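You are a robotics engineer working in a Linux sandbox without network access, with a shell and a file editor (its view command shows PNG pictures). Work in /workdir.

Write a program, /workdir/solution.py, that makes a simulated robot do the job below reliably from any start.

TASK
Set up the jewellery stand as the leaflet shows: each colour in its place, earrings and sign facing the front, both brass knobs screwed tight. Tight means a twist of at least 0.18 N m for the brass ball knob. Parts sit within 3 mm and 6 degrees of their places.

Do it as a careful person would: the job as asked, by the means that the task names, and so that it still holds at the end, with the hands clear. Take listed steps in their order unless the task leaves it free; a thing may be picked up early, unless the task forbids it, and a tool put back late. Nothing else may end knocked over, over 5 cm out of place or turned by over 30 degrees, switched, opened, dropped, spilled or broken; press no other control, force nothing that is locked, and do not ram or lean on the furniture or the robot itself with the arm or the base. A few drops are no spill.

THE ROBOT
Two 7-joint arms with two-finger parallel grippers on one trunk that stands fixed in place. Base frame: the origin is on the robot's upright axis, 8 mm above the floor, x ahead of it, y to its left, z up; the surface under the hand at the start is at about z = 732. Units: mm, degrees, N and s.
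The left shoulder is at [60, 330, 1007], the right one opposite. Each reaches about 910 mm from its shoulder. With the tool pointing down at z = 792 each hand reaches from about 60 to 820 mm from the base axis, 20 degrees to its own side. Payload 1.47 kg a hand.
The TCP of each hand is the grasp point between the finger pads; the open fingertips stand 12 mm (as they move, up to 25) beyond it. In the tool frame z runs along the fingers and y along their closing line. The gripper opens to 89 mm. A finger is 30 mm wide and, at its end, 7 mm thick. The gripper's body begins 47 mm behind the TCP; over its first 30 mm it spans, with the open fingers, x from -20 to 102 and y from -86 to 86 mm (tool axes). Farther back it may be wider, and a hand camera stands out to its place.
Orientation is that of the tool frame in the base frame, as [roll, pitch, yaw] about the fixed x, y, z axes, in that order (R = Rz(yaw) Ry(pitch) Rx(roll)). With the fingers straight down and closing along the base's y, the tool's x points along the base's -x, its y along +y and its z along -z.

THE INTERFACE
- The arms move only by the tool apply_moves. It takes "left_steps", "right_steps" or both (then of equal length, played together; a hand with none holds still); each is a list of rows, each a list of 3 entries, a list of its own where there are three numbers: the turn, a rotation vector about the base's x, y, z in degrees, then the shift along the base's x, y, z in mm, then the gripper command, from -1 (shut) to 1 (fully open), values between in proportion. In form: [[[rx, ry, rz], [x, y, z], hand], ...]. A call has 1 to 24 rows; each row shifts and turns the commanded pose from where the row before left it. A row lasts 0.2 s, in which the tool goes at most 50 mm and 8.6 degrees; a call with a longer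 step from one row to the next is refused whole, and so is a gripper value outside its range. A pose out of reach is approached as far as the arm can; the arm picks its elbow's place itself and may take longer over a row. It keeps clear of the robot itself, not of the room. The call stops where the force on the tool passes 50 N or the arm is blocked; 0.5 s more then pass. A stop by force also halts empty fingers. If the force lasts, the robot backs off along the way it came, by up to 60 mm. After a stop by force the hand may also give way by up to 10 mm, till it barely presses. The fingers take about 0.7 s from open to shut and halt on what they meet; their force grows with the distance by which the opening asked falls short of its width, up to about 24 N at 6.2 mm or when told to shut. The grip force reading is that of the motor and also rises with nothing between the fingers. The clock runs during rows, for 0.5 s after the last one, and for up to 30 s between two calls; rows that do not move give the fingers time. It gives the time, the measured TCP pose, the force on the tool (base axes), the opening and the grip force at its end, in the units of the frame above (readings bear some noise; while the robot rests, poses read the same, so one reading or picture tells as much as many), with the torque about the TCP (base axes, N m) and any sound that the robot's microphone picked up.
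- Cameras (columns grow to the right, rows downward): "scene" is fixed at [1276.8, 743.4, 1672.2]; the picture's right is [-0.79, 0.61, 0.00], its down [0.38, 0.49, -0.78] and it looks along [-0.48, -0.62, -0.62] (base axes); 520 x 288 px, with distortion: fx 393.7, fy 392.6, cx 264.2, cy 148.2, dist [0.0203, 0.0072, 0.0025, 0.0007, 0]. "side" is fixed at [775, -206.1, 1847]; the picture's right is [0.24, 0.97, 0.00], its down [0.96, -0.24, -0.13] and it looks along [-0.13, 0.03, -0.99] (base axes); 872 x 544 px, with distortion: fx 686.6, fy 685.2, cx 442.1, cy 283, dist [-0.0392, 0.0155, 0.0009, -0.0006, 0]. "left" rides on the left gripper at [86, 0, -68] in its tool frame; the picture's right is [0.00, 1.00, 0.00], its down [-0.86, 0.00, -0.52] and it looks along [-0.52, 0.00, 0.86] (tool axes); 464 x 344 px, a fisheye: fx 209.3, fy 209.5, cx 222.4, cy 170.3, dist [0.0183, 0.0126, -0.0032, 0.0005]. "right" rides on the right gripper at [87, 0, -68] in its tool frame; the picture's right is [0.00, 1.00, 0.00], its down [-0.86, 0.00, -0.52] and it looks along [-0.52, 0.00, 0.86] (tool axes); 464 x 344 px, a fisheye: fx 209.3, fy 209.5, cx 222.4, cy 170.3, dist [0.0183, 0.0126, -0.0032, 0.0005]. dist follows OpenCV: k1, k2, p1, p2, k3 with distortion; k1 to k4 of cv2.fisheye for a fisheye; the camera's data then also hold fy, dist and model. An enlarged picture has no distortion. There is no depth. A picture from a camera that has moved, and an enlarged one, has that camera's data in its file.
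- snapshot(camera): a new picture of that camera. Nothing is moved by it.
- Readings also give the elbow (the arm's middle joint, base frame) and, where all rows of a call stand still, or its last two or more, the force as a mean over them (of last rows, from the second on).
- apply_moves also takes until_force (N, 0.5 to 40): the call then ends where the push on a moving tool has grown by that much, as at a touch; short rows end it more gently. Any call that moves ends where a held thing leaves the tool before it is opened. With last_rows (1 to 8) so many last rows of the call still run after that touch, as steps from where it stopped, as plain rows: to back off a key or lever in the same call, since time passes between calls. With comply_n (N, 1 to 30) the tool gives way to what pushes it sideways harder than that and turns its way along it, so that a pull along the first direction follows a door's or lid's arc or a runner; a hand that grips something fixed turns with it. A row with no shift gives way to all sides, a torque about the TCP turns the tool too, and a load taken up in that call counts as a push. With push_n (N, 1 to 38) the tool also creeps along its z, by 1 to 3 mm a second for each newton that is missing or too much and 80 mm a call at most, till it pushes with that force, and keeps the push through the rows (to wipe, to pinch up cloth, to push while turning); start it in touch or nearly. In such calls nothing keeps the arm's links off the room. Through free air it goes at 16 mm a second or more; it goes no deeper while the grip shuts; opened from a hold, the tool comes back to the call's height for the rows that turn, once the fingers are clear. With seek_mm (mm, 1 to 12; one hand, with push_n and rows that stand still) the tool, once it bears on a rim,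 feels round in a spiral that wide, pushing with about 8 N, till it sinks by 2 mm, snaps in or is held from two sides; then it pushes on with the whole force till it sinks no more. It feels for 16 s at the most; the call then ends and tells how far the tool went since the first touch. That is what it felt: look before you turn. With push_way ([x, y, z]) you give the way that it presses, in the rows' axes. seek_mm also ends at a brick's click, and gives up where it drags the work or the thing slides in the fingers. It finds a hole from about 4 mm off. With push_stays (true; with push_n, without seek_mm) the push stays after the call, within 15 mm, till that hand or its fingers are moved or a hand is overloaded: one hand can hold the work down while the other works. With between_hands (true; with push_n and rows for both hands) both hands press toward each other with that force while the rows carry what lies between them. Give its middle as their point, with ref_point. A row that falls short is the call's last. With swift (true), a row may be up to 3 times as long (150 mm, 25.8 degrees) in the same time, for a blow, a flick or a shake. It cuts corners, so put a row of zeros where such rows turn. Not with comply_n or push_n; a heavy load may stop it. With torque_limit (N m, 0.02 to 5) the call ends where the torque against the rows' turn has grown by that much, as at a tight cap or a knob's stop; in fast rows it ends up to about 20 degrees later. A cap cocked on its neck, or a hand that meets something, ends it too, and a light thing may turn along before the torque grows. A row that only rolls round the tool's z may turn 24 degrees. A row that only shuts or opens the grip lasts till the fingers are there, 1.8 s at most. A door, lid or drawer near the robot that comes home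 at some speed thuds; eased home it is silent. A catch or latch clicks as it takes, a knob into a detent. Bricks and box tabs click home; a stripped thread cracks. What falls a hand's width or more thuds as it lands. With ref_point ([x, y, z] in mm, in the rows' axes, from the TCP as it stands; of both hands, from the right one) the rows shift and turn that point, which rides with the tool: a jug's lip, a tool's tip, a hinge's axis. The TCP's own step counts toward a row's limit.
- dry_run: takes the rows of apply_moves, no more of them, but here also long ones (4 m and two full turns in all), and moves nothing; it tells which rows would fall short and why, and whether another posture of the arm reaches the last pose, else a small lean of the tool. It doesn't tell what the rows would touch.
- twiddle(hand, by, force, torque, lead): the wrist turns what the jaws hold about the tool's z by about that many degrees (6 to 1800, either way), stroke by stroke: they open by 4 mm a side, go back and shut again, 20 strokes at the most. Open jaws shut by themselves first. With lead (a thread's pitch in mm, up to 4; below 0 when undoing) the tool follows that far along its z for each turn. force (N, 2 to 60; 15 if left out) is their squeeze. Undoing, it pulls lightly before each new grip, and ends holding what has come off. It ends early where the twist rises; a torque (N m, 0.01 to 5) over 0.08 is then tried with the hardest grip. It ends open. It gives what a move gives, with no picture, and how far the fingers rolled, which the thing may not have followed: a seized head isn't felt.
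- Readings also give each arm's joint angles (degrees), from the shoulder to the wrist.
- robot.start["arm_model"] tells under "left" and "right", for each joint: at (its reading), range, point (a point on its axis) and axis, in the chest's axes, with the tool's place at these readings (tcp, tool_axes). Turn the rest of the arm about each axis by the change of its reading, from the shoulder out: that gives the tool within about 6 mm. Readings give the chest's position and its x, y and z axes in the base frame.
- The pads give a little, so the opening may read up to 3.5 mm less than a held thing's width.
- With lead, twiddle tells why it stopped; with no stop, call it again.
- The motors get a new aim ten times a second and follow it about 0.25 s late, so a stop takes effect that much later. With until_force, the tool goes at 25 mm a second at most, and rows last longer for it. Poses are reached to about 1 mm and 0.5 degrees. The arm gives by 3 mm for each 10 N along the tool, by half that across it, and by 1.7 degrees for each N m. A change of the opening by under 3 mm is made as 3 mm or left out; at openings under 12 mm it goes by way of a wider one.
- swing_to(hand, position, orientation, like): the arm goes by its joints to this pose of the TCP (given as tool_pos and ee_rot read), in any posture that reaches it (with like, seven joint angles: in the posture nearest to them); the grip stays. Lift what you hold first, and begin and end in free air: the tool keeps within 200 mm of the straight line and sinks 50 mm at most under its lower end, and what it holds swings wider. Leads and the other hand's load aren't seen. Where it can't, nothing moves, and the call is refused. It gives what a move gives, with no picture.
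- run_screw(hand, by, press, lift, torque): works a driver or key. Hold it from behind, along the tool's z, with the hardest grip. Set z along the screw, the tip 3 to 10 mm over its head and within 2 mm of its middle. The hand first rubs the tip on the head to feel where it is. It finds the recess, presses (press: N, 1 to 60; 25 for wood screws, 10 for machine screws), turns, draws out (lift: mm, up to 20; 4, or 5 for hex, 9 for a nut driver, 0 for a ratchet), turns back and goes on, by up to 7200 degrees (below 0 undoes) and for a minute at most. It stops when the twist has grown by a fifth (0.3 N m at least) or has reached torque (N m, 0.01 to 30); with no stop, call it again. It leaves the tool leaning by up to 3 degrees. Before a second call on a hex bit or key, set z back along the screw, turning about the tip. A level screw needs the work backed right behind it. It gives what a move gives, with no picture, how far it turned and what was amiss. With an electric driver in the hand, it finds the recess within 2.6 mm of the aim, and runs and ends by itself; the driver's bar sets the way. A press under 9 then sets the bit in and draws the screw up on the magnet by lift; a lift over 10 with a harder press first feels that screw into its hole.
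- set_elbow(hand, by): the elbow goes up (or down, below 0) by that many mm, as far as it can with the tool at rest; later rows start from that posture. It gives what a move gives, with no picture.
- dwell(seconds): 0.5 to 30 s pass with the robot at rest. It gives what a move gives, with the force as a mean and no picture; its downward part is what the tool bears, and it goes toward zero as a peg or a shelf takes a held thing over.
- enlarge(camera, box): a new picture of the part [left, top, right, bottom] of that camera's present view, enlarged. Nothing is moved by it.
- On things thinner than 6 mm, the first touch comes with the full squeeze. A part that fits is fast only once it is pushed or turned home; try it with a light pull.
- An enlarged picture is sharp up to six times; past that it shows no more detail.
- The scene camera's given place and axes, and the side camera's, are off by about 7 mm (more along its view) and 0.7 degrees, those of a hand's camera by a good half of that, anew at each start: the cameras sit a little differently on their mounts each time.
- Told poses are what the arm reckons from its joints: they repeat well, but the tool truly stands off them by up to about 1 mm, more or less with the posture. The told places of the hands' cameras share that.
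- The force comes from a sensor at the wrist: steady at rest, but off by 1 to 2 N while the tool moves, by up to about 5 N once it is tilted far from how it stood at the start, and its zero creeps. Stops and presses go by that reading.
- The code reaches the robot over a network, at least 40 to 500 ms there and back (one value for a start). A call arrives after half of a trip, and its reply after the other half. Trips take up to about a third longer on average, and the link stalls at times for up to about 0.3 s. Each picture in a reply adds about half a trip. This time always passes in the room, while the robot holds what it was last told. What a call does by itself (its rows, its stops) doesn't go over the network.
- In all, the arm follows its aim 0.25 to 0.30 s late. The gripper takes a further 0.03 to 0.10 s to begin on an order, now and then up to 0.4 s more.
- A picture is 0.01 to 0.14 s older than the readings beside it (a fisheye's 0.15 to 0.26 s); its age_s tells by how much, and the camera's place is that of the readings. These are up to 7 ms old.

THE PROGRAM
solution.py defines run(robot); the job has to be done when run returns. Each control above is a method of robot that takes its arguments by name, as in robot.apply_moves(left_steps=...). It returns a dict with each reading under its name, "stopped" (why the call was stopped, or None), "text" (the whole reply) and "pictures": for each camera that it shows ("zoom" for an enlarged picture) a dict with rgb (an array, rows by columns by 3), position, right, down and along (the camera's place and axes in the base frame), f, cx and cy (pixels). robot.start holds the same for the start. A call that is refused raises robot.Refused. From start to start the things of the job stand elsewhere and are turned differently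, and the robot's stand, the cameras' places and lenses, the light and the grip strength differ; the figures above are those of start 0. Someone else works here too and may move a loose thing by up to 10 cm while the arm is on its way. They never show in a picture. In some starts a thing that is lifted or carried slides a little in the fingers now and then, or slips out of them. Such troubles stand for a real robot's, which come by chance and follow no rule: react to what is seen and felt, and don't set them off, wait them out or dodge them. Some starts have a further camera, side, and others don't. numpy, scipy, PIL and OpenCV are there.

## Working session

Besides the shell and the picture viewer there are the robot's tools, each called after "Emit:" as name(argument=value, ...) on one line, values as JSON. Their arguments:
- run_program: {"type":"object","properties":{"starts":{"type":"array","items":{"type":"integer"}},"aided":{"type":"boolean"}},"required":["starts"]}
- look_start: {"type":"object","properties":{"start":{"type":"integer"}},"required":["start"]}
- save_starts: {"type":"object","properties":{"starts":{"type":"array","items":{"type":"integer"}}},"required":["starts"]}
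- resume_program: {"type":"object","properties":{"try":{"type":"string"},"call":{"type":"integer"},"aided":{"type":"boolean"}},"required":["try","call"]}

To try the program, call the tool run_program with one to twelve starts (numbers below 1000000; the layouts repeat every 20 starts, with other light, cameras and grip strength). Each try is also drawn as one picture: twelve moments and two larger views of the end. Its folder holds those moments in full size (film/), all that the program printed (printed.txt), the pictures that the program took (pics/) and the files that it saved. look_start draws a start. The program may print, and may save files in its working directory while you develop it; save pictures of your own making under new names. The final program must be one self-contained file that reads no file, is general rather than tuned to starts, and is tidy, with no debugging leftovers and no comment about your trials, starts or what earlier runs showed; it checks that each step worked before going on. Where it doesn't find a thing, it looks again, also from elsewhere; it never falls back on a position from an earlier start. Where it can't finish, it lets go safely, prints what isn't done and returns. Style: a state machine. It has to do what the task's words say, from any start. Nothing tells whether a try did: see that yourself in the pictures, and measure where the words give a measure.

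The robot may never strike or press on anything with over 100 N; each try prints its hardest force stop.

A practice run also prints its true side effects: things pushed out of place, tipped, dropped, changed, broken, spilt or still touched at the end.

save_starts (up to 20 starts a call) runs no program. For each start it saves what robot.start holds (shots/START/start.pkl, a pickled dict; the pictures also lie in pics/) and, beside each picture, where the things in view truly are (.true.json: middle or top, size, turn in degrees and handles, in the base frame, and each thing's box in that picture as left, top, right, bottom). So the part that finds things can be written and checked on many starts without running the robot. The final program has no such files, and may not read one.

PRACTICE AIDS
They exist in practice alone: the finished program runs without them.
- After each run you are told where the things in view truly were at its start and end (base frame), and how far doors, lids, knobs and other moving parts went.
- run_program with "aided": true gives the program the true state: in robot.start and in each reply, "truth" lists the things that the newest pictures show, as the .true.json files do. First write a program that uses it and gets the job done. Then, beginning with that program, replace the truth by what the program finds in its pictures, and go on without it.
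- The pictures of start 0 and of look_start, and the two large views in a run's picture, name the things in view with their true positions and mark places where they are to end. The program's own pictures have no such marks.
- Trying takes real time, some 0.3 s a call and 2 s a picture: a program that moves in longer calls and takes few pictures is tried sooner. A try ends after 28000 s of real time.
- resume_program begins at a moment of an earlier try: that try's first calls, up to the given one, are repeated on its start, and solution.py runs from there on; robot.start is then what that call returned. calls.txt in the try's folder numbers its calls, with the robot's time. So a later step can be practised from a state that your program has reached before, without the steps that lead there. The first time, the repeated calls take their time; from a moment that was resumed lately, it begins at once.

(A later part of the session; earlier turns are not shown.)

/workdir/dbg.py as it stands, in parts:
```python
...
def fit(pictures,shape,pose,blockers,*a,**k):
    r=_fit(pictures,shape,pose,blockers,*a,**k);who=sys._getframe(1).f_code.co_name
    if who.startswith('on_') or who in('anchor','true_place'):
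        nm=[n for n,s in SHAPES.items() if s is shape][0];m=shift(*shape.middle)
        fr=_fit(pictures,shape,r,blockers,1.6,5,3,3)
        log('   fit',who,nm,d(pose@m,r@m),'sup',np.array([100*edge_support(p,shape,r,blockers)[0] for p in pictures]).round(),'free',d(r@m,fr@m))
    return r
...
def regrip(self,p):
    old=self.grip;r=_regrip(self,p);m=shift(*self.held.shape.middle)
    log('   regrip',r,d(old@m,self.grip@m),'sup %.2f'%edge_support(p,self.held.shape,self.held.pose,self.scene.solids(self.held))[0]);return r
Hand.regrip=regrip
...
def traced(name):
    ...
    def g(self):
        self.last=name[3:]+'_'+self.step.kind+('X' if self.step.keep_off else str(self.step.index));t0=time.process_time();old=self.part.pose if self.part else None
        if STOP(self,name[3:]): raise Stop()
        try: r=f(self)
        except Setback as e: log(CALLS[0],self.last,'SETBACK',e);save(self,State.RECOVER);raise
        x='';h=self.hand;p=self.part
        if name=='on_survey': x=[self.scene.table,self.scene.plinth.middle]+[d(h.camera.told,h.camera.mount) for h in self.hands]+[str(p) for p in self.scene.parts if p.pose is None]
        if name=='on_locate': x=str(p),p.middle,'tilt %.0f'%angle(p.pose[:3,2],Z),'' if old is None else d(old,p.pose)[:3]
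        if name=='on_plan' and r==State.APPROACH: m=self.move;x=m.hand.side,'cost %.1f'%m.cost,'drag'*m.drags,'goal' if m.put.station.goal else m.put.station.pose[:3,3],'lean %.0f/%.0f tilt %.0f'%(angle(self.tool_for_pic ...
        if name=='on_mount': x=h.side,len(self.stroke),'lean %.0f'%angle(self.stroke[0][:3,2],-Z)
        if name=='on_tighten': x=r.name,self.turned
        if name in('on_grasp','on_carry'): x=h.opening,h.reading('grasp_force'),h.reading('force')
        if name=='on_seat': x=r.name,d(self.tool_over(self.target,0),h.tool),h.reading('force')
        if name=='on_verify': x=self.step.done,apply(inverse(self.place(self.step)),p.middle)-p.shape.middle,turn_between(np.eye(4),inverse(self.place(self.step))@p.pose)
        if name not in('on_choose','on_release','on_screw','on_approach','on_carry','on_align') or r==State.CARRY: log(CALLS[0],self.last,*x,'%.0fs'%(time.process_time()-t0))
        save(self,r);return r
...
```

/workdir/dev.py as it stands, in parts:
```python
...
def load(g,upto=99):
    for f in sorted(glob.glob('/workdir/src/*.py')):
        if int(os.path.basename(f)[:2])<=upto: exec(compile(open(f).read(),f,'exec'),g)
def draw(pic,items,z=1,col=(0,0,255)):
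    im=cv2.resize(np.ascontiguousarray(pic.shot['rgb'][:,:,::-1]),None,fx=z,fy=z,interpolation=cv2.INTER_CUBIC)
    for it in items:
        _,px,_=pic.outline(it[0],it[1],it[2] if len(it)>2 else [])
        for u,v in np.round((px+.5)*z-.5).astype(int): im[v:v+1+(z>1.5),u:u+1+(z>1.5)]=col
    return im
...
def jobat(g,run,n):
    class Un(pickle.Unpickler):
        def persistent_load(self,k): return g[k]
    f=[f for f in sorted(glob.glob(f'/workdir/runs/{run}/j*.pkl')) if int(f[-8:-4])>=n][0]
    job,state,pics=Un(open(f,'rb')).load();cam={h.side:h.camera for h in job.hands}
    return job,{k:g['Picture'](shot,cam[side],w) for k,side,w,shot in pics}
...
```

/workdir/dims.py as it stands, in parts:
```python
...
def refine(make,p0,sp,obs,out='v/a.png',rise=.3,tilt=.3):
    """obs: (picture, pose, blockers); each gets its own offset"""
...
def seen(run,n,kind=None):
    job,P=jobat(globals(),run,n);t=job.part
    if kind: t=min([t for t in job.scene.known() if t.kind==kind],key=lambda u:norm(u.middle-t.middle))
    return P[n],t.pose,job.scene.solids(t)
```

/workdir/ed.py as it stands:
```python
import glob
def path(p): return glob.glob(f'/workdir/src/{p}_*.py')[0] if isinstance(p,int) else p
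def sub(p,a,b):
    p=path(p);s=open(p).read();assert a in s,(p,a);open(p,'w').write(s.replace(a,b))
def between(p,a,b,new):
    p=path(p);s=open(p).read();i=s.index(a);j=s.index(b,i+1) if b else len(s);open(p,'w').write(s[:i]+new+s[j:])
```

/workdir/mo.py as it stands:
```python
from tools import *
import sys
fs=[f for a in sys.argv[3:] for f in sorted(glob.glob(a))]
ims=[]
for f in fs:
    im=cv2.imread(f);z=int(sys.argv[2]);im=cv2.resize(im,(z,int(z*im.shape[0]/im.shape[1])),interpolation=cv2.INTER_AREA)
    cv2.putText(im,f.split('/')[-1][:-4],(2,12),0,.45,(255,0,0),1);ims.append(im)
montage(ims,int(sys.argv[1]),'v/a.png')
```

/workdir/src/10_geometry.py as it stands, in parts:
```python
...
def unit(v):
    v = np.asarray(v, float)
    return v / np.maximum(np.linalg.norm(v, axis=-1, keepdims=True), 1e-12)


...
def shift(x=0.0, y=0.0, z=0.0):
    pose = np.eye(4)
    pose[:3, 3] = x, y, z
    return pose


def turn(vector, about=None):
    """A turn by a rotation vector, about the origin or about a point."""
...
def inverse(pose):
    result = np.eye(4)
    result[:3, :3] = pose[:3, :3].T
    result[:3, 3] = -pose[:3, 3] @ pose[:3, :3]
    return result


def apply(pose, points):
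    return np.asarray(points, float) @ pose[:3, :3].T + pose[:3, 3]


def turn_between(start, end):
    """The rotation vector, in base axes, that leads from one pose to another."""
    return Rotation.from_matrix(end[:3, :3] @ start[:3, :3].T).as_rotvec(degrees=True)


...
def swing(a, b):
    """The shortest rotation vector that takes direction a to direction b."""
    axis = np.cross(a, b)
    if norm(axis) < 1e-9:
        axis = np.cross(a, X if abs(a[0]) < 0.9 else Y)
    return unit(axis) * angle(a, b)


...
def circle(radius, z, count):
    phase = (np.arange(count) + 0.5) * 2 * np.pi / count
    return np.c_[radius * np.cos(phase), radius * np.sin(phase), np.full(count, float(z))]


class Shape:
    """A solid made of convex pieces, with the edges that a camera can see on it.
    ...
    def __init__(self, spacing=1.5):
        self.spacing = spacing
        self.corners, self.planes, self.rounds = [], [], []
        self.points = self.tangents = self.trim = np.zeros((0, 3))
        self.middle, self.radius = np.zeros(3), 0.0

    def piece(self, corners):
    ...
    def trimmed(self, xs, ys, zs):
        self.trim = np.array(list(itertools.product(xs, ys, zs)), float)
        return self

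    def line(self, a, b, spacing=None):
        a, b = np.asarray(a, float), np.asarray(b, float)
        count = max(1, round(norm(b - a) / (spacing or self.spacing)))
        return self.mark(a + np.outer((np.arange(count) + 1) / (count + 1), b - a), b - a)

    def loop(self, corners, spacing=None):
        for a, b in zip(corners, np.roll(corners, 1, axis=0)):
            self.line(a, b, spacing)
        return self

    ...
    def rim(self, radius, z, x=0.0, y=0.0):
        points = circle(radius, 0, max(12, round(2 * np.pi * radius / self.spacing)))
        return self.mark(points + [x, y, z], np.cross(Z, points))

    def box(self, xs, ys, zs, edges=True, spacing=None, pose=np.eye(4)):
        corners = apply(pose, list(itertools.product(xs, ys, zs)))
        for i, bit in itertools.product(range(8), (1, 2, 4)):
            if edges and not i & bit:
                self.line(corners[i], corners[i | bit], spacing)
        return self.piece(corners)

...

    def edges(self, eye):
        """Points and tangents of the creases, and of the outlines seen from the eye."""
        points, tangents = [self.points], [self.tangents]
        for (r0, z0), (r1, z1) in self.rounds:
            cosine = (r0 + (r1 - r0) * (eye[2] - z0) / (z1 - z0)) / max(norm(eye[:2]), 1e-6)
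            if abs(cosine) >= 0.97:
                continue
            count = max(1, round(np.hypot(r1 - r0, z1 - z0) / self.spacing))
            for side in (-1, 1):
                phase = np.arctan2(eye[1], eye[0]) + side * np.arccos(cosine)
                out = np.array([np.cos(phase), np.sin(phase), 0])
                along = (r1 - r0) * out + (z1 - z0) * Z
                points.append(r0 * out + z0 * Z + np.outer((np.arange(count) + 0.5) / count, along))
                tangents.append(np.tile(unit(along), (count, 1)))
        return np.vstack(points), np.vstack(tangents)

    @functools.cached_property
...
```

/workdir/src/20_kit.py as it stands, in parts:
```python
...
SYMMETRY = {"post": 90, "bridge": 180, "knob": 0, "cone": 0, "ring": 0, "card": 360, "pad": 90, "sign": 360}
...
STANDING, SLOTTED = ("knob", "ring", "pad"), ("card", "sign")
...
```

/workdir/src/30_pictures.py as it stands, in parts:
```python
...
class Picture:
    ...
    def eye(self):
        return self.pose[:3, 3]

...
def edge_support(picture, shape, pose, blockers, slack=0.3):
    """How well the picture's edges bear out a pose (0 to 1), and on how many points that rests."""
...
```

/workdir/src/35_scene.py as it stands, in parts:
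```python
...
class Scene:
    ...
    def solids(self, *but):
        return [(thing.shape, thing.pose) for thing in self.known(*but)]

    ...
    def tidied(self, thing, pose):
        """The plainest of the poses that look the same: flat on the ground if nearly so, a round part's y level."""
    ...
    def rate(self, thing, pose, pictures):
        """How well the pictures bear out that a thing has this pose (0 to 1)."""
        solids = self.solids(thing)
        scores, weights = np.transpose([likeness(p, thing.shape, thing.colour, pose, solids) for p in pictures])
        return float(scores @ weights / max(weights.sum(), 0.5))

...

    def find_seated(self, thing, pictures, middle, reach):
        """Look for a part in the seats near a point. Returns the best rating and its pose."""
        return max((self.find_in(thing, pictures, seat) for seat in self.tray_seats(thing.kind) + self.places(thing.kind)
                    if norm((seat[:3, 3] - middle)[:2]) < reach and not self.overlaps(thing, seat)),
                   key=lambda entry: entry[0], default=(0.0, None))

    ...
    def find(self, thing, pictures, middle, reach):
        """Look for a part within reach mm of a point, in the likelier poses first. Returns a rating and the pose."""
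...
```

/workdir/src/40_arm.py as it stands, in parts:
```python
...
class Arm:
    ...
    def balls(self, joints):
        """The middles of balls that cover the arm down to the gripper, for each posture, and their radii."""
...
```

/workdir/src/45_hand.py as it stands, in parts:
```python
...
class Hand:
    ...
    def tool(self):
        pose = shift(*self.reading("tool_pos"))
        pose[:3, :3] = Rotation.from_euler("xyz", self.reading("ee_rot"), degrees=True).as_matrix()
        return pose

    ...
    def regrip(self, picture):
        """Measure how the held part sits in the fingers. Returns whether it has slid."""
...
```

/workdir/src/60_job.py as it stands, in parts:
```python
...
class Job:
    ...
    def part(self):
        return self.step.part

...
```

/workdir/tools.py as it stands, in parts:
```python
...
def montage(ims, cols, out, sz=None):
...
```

View /workdir/v/a.png

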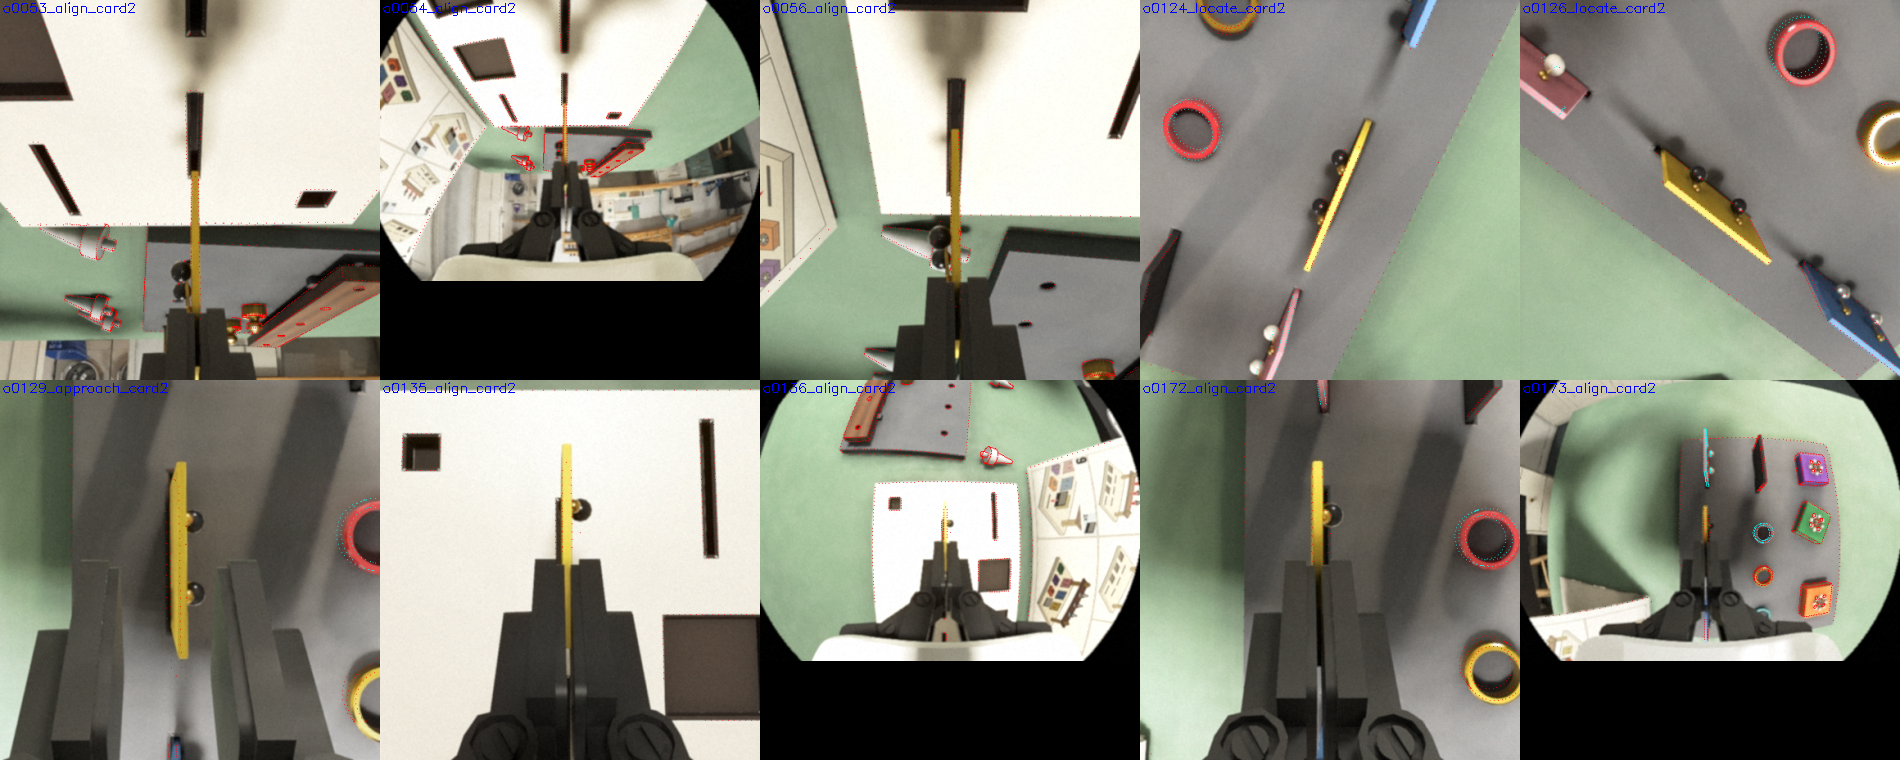

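```bash
cd /workdir && ls runs/026_start42/pics | head -3; grep -n "card2" -A3 runs/026_start42/log.txt | sed -n 1,70p | cut -c1-170
```

```text
000_left.json
000_left.png
000_right.json
60:172 locate_card2 yellow card [657.5 228.6 779.9] tilt 2 [-0.9 -0.7 -0.1] 1s
61:172 plan_card2 left cost 5.5  goal lean 31/31 tilt 0 18 18 0s
62-   fit on_approach card [ 0.3  7.2 -0.  -0.  -0.   0.1] sup [77.] free [ 0.  -1.4 -1.3  0.6 -0.3  0.1]
63:179 grasp_card2 2.4 23.7 [ 0.2 -0.5  0.2] 0s
64-   regrip False [ 2.5 -0.4 -1.5 -0.7 -0.3  0.4] sup 0.70
65-   fit anchor plinth [-0.   0.9 -0.6 -0.  -0.   0. ] sup [85. 83.] free [-0.  -0.1 -0.2 -0.1 -0.2 -0. ]
66-   press [ 1.9  2.5 -4.5] [0.6 1.2 5.6]
--
68:188 seat_card2 CARRY [-0.2  1.5 31.2 -2.   0.3  0. ] [ 0.3 -0.5  0.3] 0s
69-   regrip False [-1.4  0.2  0.8 -0.1 -0.3 -0.3] sup 0.81
70-   fit anchor plinth [-0.1 -0.2  0.1 -0.  -0.  -0. ] sup [84. 84.] free [-0.   0.  -0.1 -0.  -0.2 -0. ]
71-   press [ 1.8  1.5 -5.2] [0.1 0.8 5.2]
--
73:197 seat_card2 CARRY [ 0.3  0.8 30.4 -1.6  0.4 -0.3] [ 0.4 -0.4  0.6] 0s
74-   regrip True [-15.8  -1.9  -5.    0.5 -22.4   0.2] sup 0.83
75:200 align_card2 0s
76-   regrip False [-1.3 -0.5  0.2 -0.9  0.1  0.3] sup 0.77
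77-   fit anchor jewellery tray [-0.1  0.6  0.  -0.  -0.   0.1] sup [52. 71.] free [-0.1 -0.1 -0.6 -0.3 -0.4  0.1]
78-   press [ 0.1  0.4 -0.2] [-0.1  0.7  6.1]
--
80:209 seat_card2 SETBACK the yellow card does not go into its place
81:209 recover_card2 0s
82-   regrip True [10.2  1.9 -0.5  0.3 13.8 -0.2] sup 0.89
83:212 align_card2 0s
84-   regrip False [ 0.2 -0.2 -0.1 -0.1 -0.5  0.1] sup 0.88
85-   fit anchor jewellery tray [ 0.2 -1.3  0.   0.  -0.   0.1] sup [72. 73.] free [-0.3 -1.4 -0.5  0.2 -0.5 -0.2]
86-   press [ 0.1  0.1 -0.2] [-0.1  0.6  6.3]
--
88:221 seat_card2 CARRY [-0.1  0.3 40.4 -0.6  0.2  0.2] [ 0.1 -0.3  0.3] 0s
89-   regrip False [-0.9  0.3  0.4  0.5  0.3 -0.5] sup 0.88
90-   fit anchor jewellery tray [ 0.  -1.6 -0.   0.  -0.   0. ] sup [74. 71.] free [-0.1 -0.3 -0.1  0.  -0.1 -0. ]
91-   press [ 0.2  0.1 -0.2] [0.  0.1 5.8]
--
93:230 seat_card2 CARRY [ 0.6  0.8 39.7 -0.7  0.4 -0.3] [ 0.  -0.5  0.1] 0s
94-   regrip False [-1.2  0.3  0.5  0.5 -0.  -0.2] sup 0.82
95-   fit anchor jewellery tray [ 0.1  0.2  0.   0.  -0.  -0. ] sup [76. 72.] free [-0.6 -2.1 -1.   0.1 -0.8 -0.2]
96-   press [-0.3  1.1 -1.1] [-0.2  0.6  5.4]
--
98:239 seat_card2 SETBACK the yellow card does not go into its place
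99:239 recover_card2 0s
100-   regrip False [-1.3 -0.   0.5 -0.7 -0.6  0.3] sup 0.83
101-   fit anchor jewellery tray [-0.  1. -0. -0. -0.  0.] sup [76. 73.] free [-0.2 -0.9 -0.4  0.1 -0.3 -0.1]
102-   press [ 1.2  1.1 -1.1] [-0.2  1.4  5.3]
--
104:248 seat_card2 CARRY [ 0.1  0.5 37.4 -1.8  0.1  0.1] [ 0.  -0.6  0. ] 0s
105-   regrip False [-1.2 -0.4  0.5 -0.3 -0.4  0.2] sup 0.93
106-   fit anchor jewellery tray [-0.2 -1.2  0.   0.  -0.  -0. ] sup [72. 71.] free [-0.2 -0.6 -0.4  0.1 -0.4 -0.1]
107-   press [ 1.   1.2 -1.4] [0.  1.1 5.4]
--
109:257 seat_card2 CARRY [-0.   1.  36.  -1.5  0.7 -0.5] [-0.1 -0.6  0. ] 0s
110-   regrip False [-0.7  0.9  0.2 -0.3 -0.7 -0. ] sup 0.90
111-   fit anchor jewellery tray [ 0.3  0.7 -0.   0.  -0.   0. ] sup [78. 74.] free [-0.2 -0.9 -0.5  0.1 -0.3 -0.1]
112-   press [ 1.3  2.4 -2.3] [0.1 0.5 5.5]
--
114:266 seat_card2 CARRY [ 0.4  3.  34.1 -3.   0.   0.1] [ 0.1 -0.5  0.1] 0s
115-   regrip False [-1.1  0.2  0.4 -0.1 -0.3 -0.2] sup 0.96
116-   fit anchor jewellery tray [-0.   2.3 -0.  -0.  -0.   0. ] sup [63. 79.] free [-0.1 -0.5 -0.4 -0.1 -0.3 -0. ]
117-   press [  1.5   1.6 -10.2] [-0.3  0.2  5.9]
118:271 seat_card2 RELEASE [ 1.6  1.8  4.2 -0.6  0.1  0. ] [-0.3  0.2  5.9] 0s
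119:280 locate_card2 yellow card [658.5 225.7 779.6] tilt 5 [-1.3 -2.6  0.1] 1s
120:280 plan_card2 left cost 5.9  goal lean 32/31 tilt 0 18 18 0s
121-   fit on_approach card [ 0.3  0.1  0.   0.  -0.   0. ] sup [89.] free [ 0.   0.   0.7  0.1  0.  -0. ]
122:286 grasp_card2 2.4 23.3 [-0.1 -0.7  0.1] 0s
123-   regrip False [ 0.1 -0.5  0.  -0.1 -0.1 -0.2] sup 0.91
124-   fit anchor plinth [ 0.2 -0.  -0.1  0.  -0.  -0.2] sup [76. 90.] free [ 0.  -0.  -0.1  0.1  0.   0. ]
125-   press [  1.2   0.1 -16.5] [-0.4 -0.5  6.4]
126:291 seat_card2 RELEASE [ 1.1  0.1 -1.6 -0.4 -0.2 -0.1] [-0.4 -0.5  6.4] 0s
127-   fit find_in yellow card 0.88 [-0.2 -0.3 -0.   0.   1.1 -0.2]
128:296 verify_card2 True [ 0.4 -0.3 -0.1] [-0.   1.1 -0.2] 0s
129-301 locate_pad0 green pad [794.5 222.3 770.3] tilt 0 [ 0.1 -1.9 -1.4] 3s
```

```bash
cd /workdir && cat dims.py m14.py
```

```text
from dev import *
load(globals())
def refine(make,p0,sp,obs,out='v/a.png',rise=.3,tilt=.3):
    """obs: (picture, pose, blockers); each gets its own offset"""
    names=list(p0);n=len(names);x=np.r_[[p0[k] for k in names],np.zeros(6*len(obs))];x0=x.copy()
    S=np.r_[[sp.get(k,1.) for k in names],[2,2,rise,tilt,tilt,2]*len(obs)]
    sh=lambda x:make(**dict(zip(names,x[:n])))
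    po=lambda x,i:shift(*x[n+6*i:][:3])@turn(x[n+6*i+3:][:3],obs[i][1][:3,3])@obs[i][1]
    for w in (1.2,.8,.6,.4,.4,.3,.3,.3):
        H=np.diag(S**-2.);g=-(x-x0)*S**-2.;shapes=[sh(x)]+[sh(x+1e-4*np.eye(len(x))[j]) for j in range(n)]
        for i,(p,_,bl) in enumerate(obs):
            W=po(x,i);eye=apply(inverse(W),p.eye);pts,px,nr=p.outline(shapes[0],W,bl)
            if not len(pts): continue
            allp=shapes[0].edges(eye)[0];idx=[norm(allp-q).argmin() for q in pts];s=p.scale(W[:3,3])
            off,cl=p.edges_near(px,nr,max(1.5,w*s));tr=cl*np.exp(-.5*(off/(.5*max(1.5,w*s)))**2);b=np.arange(len(px)),tr.argmax(1)
            J=np.zeros((len(px),len(x)))
            for j in range(n):
                e=shapes[j+1].edges(eye)[0]
                if len(e)==len(allp): J[:,j]=((p.project(apply(W,e[idx]))-px)*nr).sum(1)/1e-4
            for j in range(n+6*i,n+6*i+6): J[:,j]=((p.project(apply(po(x+1e-3*np.eye(len(x))[j],i),pts))-px)*nr).sum(1)/1e-3
            H+=(J.T*tr[b])@J;g+=(J.T*tr[b])@off[b]
        x=x+np.linalg.solve(H,g)
    print({k:round(v,2) for k,v in zip(names,x.tolist())})
    for i,(p,_,bl) in enumerate(obs): print(x[n+6*i:][:6],'%.2f'%edge_support(p,sh(x),po(x,i),bl)[0])
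    ims=[]
    for i,(p,_,bl) in enumerate(obs):
        c=p.project(apply(po(x,i),sh(x).middle));r=p.scale(po(x,i)[:3,3])*sh(x).radius*1.05;z=200/r
        im=cv2.copyMakeBorder(draw(p,[(sh(x),po(x,i),bl)],z),400,400,400,400,0);u,v=(c*z).astype(int)+200;ims.append(im[v:v+400,u:u+400])
    montage(ims[:8],4,out)
def seen(run,n,kind=None):
    job,P=jobat(globals(),run,n);t=job.part
    if kind: t=min([t for t in job.scene.known() if t.kind==kind],key=lambda u:norm(u.middle-t.middle))
    return P[n],t.pose,job.scene.solids(t)
from dims import *
def ns(R,pat): return [int(os.path.basename(f)[1:5]) for f in sorted(glob.glob(f'runs/{R}/o*{pat}*.png'))]
def pad(w,h,R,r,z,g,zg):
    shape = Shape(2.5).box((-w, w), (-w, w), (0, h)).lathe((10, h), (10, 18), rims=()).lathe((2, 18), (1, 22), rims=())
    shape.rounds.clear()
    for x,y,_ in circle(R,0,4): shape.rim(r,z,x,y)
    return shape.rim(g,zg)
obs=[seen(R,n) for R in('025_start50','025_start45') for n in ns(R,'approach_pad')[:2]+ns(R,'locate_pad')[1:6:2]]
refine(pad,dict(w=19.8,h=15.9,R=8.5,r=2.2,z=19.3,g=3.7,zg=19),dict(),obs,rise=.5,tilt=.3)
```

```bash
cd /workdir && export OMP_NUM_THREADS=1 OPENBLAS_NUM_THREADS=1 && python3 - <<'E'
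from ed import *
sub(10,"self.corners, self.planes, self.rounds = [], [], []","self.corners, self.planes, self.rounds, self.balls = [], [], [], []")
sub(10,'''    def edges(self, eye):''','''    def ball(self, middle, radius):
        self.balls.append((np.array(middle, float), radius))
        return self.piece(middle + radius * np.vstack([np.eye(3), -np.eye(3), circle(0.82, 0.58, 4), circle(0.82, -0.58, 4)]))

    def edges(self, eye):''')
sub(10,'''        return np.vstack(points), np.vstack(tangents)
''','''        for middle, radius in self.balls:
            out = apply(turn(swing(Z, eye - middle)), circle(1, 0, 16))
            points.append(middle + radius * out)
            tangents.append(np.cross(unit(eye - middle), out))
        return np.vstack(points), np.vstack(tangents)
''')
E
cat > m15.py <<'E'
from dims import *
def ns(R,pat): return [int(os.path.basename(f)[1:5]) for f in sorted(glob.glob(f'runs/{R}/o*{pat}*.png'))]
def card(t,w,h,x,y,z,r,x2,z2,r2):
    shape = Shape(2.0).box((-t, t), (-w, w), (0, h))
    for s in(-1,1):
        for zz in (0,h): shape.line([-.6,s*w,zz],[.6,s*w,zz],.1)
        shape.ball([x,s*y,z],r).ball([x2,s*y,z2],r2)
    return shape
for c in '012':
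    obs=[seen(R,n) for R in('025_start50','026_start42','026_start47') for n in ns(R,'approach_card'+c)[:1]+ns(R,'locate_card'+c)[:2]+ns(R,'verify_card'+c)[:1]]
    refine(card,dict(t=1.2,w=25,h=64,x=4.5,y=11,z=31,r=3.3,x2=3,z2=45,r2=1.8),dict(),obs,rise=.5,tilt=1.5,out=f'v/c{c}.png')
E
python3 m15.py | grep '{'
```

```text
{'t': 1.2, 'w': 24.96, 'h': 63.93, 'x': 4.85, 'y': 11.03, 'z': 30.94, 'r': 3.66, 'x2': 2.71, 'z2': 45.11, 'r2': 1.57}
{'t': 1.18, 'w': 24.97, 'h': 64.27, 'x': 4.62, 'y': 11.02, 'z': 30.51, 'r': 3.48, 'x2': 2.51, 'z2': 45.4, 'r2': 1.6}
{'t': 1.21, 'w': 24.99, 'h': 64.04, 'x': 4.84, 'y': 11.05, 'z': 30.87, 'r': 3.47, 'x2': 2.57, 'z2': 45.36, 'r2': 1.57}
```

View /workdir/v/c0.png

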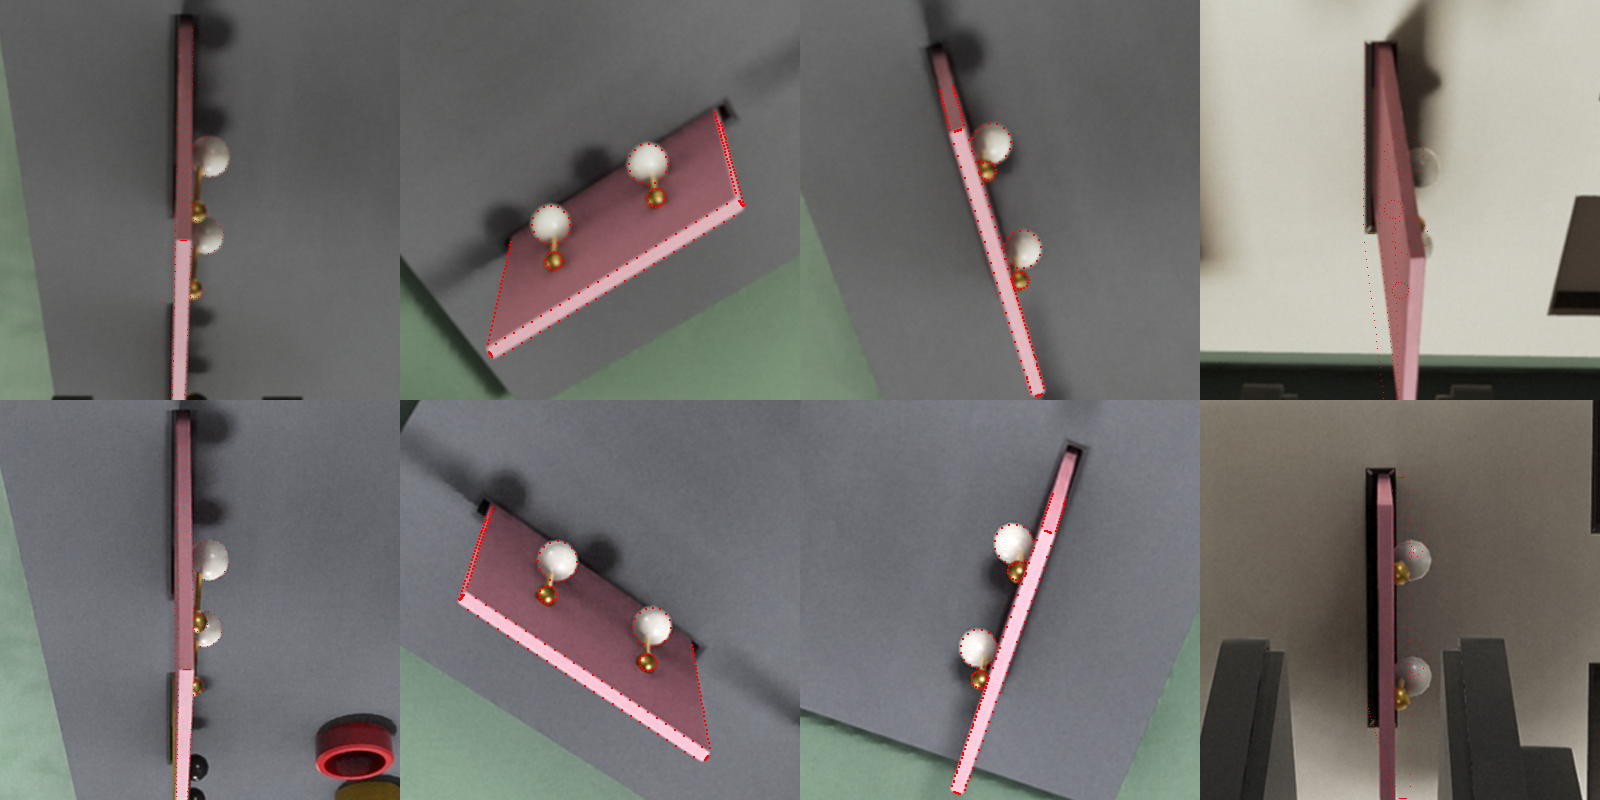

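```bash
cd /workdir && export OMP_NUM_THREADS=1 OPENBLAS_NUM_THREADS=1 && cat > m16.py <<'E'
from dims import *
def ns(R,pat): return [int(os.path.basename(f)[1:5]) for f in sorted(glob.glob(f'runs/{R}/o*{pat}*.png'))]
def pad(w,h,R,r,z,g,zg):
    shape = Shape(2.5).box((-w, w), (-w, w), (0, h)).piece(np.vstack([circle(10.5, 15.85, 8), circle(9, 17.5, 8)]))
    for x,y,_ in circle(R,0,4): shape.ball([x,y,z],r)
    return shape.ball([0,0,zg],g)
for c in '012':
    obs=[seen(R,n) for R in('025_start50','026_start42','026_start47') for n in ns(R,'approach_pad'+c)[:1]+ns(R,'locate_pad'+c)[:2]+ns(R,'verify_pad'+c)[:1]]
    refine(pad,dict(w=19.85,h=15.85,R=8.55,r=2.2,z=19.7,g=3.8,zg=18.8),dict(),obs,rise=.5,tilt=.3,out=f'v/c{c}.png')
E
python3 m16.py | grep '{'
```

```text
{'w': 19.77, 'h': 15.88, 'R': 8.54, 'r': 2.13, 'z': 20.02, 'g': 3.88, 'zg': 19.13}
{'w': 20.02, 'h': 15.52, 'R': 8.6, 'r': 2.14, 'z': 19.26, 'g': 3.93, 'zg': 17.85}
{'w': 20.0, 'h': 15.52, 'R': 8.57, 'r': 2.13, 'z': 19.38, 'g': 3.93, 'zg': 17.84}
```

View /workdir/v/c1.png

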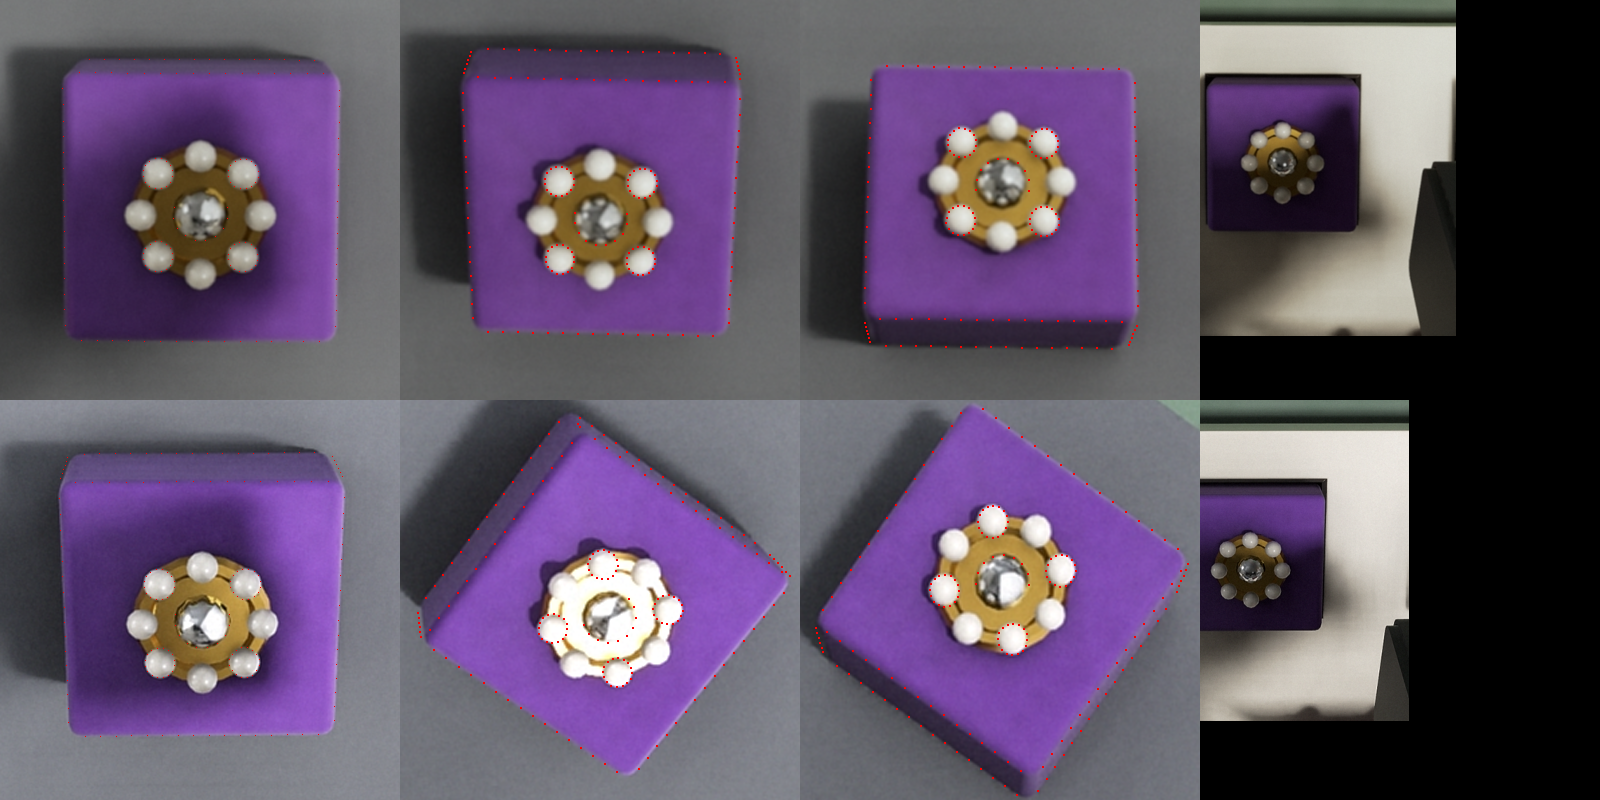

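```bash
cd /workdir && export OMP_NUM_THREADS=1 OPENBLAS_NUM_THREADS=1 && python3 - <<'E'
from ed import *
between(20,"def card_shape():","def frame_tray_shape",'''def plate_shape(thickness, width, height):
    """An upright plate. Its short edges weigh more, since only they show where it ends when it is seen edge-on."""
    shape = Shape(2.0).box((-thickness / 2, thickness / 2), (-width / 2, width / 2), (0, height))
    for y, z in itertools.product((-width / 2, width / 2), (0, height)):
        shape.line([-0.6, y, z], [0.6, y, z], 0.12)
    return shape


def card_shape():
    shape = plate_shape(2.4, 50, 64)
    for y in (-11, 11):
        shape.ball([4.75, y, 30.8], 3.5).ball([2.6, y, 45.3], 1.6)
    return shape.trimmed([4.75], (-12, -10, 10, 12), (27.4, 34.2))


def pad_shape():
    shape = Shape(2.0).box((-19.9, 19.9), (-19.9, 19.9), (0, 15.7)).rim(3.8, 18.8)
    shape.piece(np.vstack([circle(10.5, 15.7, 8), circle(9, 17.5, 8)]))
    for middle in circle(8.55, 19.5, 4):
        shape.ball(middle, 2.15)
    return shape.trimmed((-5, 0, 5), (-4, 4), [17.6])


def sign_shape():
    shape = plate_shape(3, 58, 52).loop([[1.5, -26, 17], [1.5, 26, 17], [1.5, 26, 49], [1.5, -26, 49]])
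    return shape.trimmed([1.5], (-22, 0, 22), (20, 32, 46))


''')
E
cat > m17.py <<'E'
from dev import *
load(globals())
np.set_printoptions(precision=1)
def ns(R,pat): return [int(os.path.basename(f)[1:5]) for f in sorted(glob.glob(f'runs/{R}/o*{pat}*.png'))]
def before(R,n):
    f=[f for f in sorted(glob.glob(f'/workdir/runs/{R}/j*.pkl')) if int(f[-8:-4])<n][-1];return jobat(globals(),R,int(f[-8:-4]))
ims=[]
for R in sys.argv[2:]:
  al=ns(R,'align_'+sys.argv[1]);lo=ns(R,'locate_'+sys.argv[1])
  for n in ns(R,'approach_'+sys.argv[1]):
    job,LP=before(R,n);_,P=jobat(globals(),R,n);t=job.part;sc=job.scene;old=t.pose;m=shift(*t.shape.middle)
    pics=list(LP.values())[-2:]
    if len(pics)<2: continue
    s,p=sc.find(t,pics,t.middle,25);p=sc.tidied(t,p)
    loc=lambda a,b:np.r_[(inverse(a@m)@b@m)[:3,3],turn_between(np.eye(4),inverse(a)@b)]
    t.pose=p;s2,q=sc.refind(t,[P[n]])
    k=[a for a in al if n<a<n+10]
    print(R[-2:],n,'loc %.2f'%s,loc(old,p)[[1,4]],'app %.2f'%s2,loc(p,q),end=' ')
    if k:
        j2,_=before(R,k[0]);_,P2=jobat(globals(),R,k[0]);h=j2.hand;j1,_=jobat(globals(),R,n)
        g=h.grip@shift(y=(inverse(j1.part.pose@m)@q@m)[1,3]);h.grip=g;h.held.pose=h.tool@g
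        r=h.regrip(P2[k[0]]);print('regrip',r,loc(g,h.grip),'foot %.1f'%(inverse(g)@h.grip)[1,3],'sup %.2f'%edge_support(P2[k[0]],t.shape,h.held.pose,[])[0],'lean %.0f'%np.degrees(np.arcsin(h.tool[2,0])),end='')
        im=draw(P2[k[0]],[(t.shape,h.held.pose,[])],1.6,(0,255,0));cv2.putText(im,f'{R[-2:]} {n}',(2,22),0,.8,(255,0,0),2);ims.append(im[:,250:490])
    print()
montage(ims[:16],8,'v/a.png')
E
python3 - <<'E'
from ed import *
sub(35,'''    def find_seated(self''','''    def refind(self, thing, pictures):
        """Measure a part afresh that should be where it was just seen. Returns its rating and its pose."""
        spin, tilt = 3 if SYMMETRY[thing.kind] else 0.01, 2 if thing.kind in SLOTTED else 0.01
        pose = fit(pictures, thing.shape, thing.pose, self.solids(thing), 2.5, 0.01, tilt, spin)
        return self.rate(thing, pose, pictures), pose

    def find_seated(self''')
E
python3 m17.py card 026_start42 026_start51
```

```text
42 48 loc 0.88 [ 0.2 -0.1] app 0.84 [ 0.1 -1.1 -0.   0.2 -0.6  0. ] regrip False [-0.5 -0.4  0.   1.2 -0.1  0.3] foot 0.2 sup 0.80 lean -31
42 69 loc 0.91 [ 0.1 -0.1] app 0.84 [ 0.5 -0.6  0.   0.8 -0.1  0.1] regrip False [ 0.1  0.1  0.   0.4 -0.1  0.5] foot 0.3 sup 0.84 lean 25
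42 97 loc 0.85 [-0.  0.] app 0.80 [ 0.4 -0.8  0.   0.1 -0.2 -0.1] regrip True [ -0.4  -8.7   2.3 -14.7   0.3   0. ] foot -16.8 sup 0.96 lean 25
42 133 loc 0.80 [ 0.3 -0.1] app 0.84 [ 0.2 -0.3 -0.   0.3 -0.2 -0. ] regrip False [-0.1 -0.4 -0.   0.4 -0.2 -0.6] foot -0.1 sup 0.77 lean 7
42 154 loc 0.76 [ 0.2 -0.1] app 0.83 [ 0.3  0.2 -0.   1.1 -0.3 -0. ] regrip False [ 0.2  0.1  0.   0.3 -0.1 -0.1] foot 0.3 sup 0.77 lean 7
42 176 loc 0.89 [0.2 0. ] app 0.87 [ 0.3 -0.7  0.   0.2 -0.6  0.1] regrip False [-0.1  0.6  0.   0.8 -0.2 -0.1] foot 1.0 sup 0.80 lean -31
42 283 loc 0.90 [ 0.2 -0.2] app 0.90 [ 0.4  0.1  0.   0.3 -0.3  0. ] regrip False [ 0.6 -0.1 -0.   0.4  0.1  0.2] foot 0.1 sup 0.85 lean 31
51 47 loc 0.76 [-0.   0.4] app 0.80 [ 0.5  4.4  0.   0.5  0.2 -0.2] regrip True [-0.2 -3.7  3.4  0.8  0.5 -0. ] foot -3.2 sup 0.80 lean -37
51 129 loc 0.71 [0.3 0.2] app 0.81 [ 0.6  0.3  0.1 -0.   0.2 -0.1] regrip False [ 0.6  0.2  0.  -0.2 -0.7  0.2] foot 0.1 sup 0.82 lean 37
51 253 loc 0.77 [-0.3  1.1] app 0.78 [-1.  -1.  -0.1  0.7  0.  -0. ] regrip True [-0.7  3.3 -0.  -0.9  0.3  1.2] foot 2.7 sup 0.73 lean -19
51 291 loc 0.70 [ 0.5 -0.8] app 0.80 [ 1.5 -0.   0.1  0.2 -0.9  0.2] regrip False [ 0.2  0.5 -0.   1.8 -0.6 -0.4] foot 1.5 sup 0.78 lean 13
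51 315 loc 0.75 [0.6 3.7] app 0.85 [-0.2 -0.8  0.  -0.5 -0.2 -0.2] 
51 327 loc 0.58 [-3.5 -0.5] app 0.75 [-0.3 -0.7  0.  -0.2  0.  -0.2] regrip False [-0.1  0.1  0.  -1.2 -0.  -0.1] foot -0.5 sup 0.89 lean 7
51 348 loc 0.70 [0.  0.4] app 0.83 [-0.4 -1.4 -0.  -0.5  0.7 -0.1] regrip False [ 0.1 -0.1  0.  -0.6  0.1 -0.5] foot -0.4 sup 0.87 lean 0
51 372 loc 0.66 [0.1 0.6] app 0.81 [-0.4 -1.5  0.  -1.3  0.7 -0. ] 
51 384 loc 0.65 [0.1 0.4] app 0.81 [-0.8 -1.4 -0.1 -0.9  0.7 -0.2] regrip False [-0.4 -0.5 -0.   0.   0.3 -0.3] foot -0.5 sup 0.90 lean 0
51 420 loc 0.48 [0.2 0.8] app 0.82 [-0.4  2.9 -0.4  4.3  1.1 -0.5] regrip False [ 0.   1.9  0.  -0.5  0.4 -0.3] foot 1.6 sup 0.83 lean -31
51 676 loc 0.76 [-0. -0.] app 0.79 [-0.4 -0.5 -0.  -0.6  0.1 -0.3] regrip False [ 0.  -0.  -0.  -1.  -0.3  0.4] foot -0.6 sup 0.89 lean -0
51 744 loc 0.77 [0.  0.3] app 0.77 [-0.7 -0.2  0.1 -0.7  0.1 -0.3] regrip False [-0.2 -0.5  0.  -0.2  0.2 -0.3] foot -0.6 sup 0.90 lean 0
51 765 loc 0.67 [-0.2  0.5] app 0.82 [-0.6 -1.5 -0.  -1.6  0.9 -0. ] regrip False [-0.6 -2.3  0.   1.6  0.2 -0.2] foot -1.4 sup 0.84 lean -0
51 795 loc 0.54 [-2.5 -1.2] app 0.79 [-0.4 -0.7  0.1 -0.9  0.6 -0.3] regrip False [-0.  -1.3  0.  -0.6 -0.3 -0.2] foot -1.6 sup 0.88 lean 7
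```

```bash
cd /workdir && head -22 runs/026_start51/log.txt | cut -c1-250; python3 mo.py 4 460 'runs/026_start51/o004[2-7]*' 'runs/026_start51/o0053*'
```

```text
39 survey_post0 743.2371985674182 [ 640.8 -117.3  755.2] [-0.1 -2.7  1.  -0.1  0.2  0.2] [4.  1.2 1.3 0.  0.2 0. ] 68s
44 locate_card2 yellow card [691.  204.1 778.9] tilt 1 [-0.1 -0.2 -1.3] 1s
44 plan_card2 left cost 6.5  goal lean 37/37 tilt 0 18 18 0s
   fit on_approach card [-0.4 -4.4 -0.   0.   0.  -0.2] sup [76.] free [-0.2  0.2  2.9 -1.2  1.1  0.1]
50 grasp_card2 2.4 24.5 [ 0.3  0.2 -0.5] 0s
   regrip True [ -5.7  -0.   -3.2  -0.5 -17.4   0.7] sup 0.80
54 align_card2 0s
   regrip False [ 2.   0.  -0.7  0.   0.5 -0.2] sup 0.73
   fit anchor plinth [ 0.4 -0.4  1.1 -0.   0.  -0. ] sup [89. 86.] free [ 0.  -0.1 -0.2 -0.1  0.1 -0. ]
   press [ 1.3  0.7 -6.3] [-0.2  0.9  5.7]
   press [ 0.8  0.2 -0.1] [0.4 0.3 5.7]
63 seat_card2 CARRY [-0.7  1.4 30.3  0.   0.9 -0.5] [ 0.2  0.1 -0.5] 0s
   regrip False [-0.2 -0.1  0.1 -0.1  0.3  0. ] sup 0.77
   fit anchor plinth [ 0.1  0.3 -0.1 -0.   0.   0. ] sup [86. 85.] free [ 0.  -0.1 -0.3 -0.1  0.1 -0. ]
   press [ 1.2  0.1 -6.4] [-0.1  1.1  5.6]
   press [ 0.1  0.3 -0.1] [0.1 0.7 5.8]
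72 seat_card2 CARRY [-0.1  0.4 29.4  0.   0.3 -0.4] [ 0.  -0.1 -0.3] 0s
   regrip False [-0.6  0.4  0.2 -0.   0.9 -0.1] sup 0.73
   fit anchor plinth [ 0.  -0.2  0.  -0.   0.  -0. ] sup [91. 82.] free [-0.  -0.1 -0.3 -0.1  0.   0. ]
   press [ 2.4  1.6 -7.4] [0.3 1.2 5.3]
   press [ 0.   0.1 -0.1] [0.7 0.7 5. ]
81 seat_card2 SETBACK the yellow card does not go into its place
```

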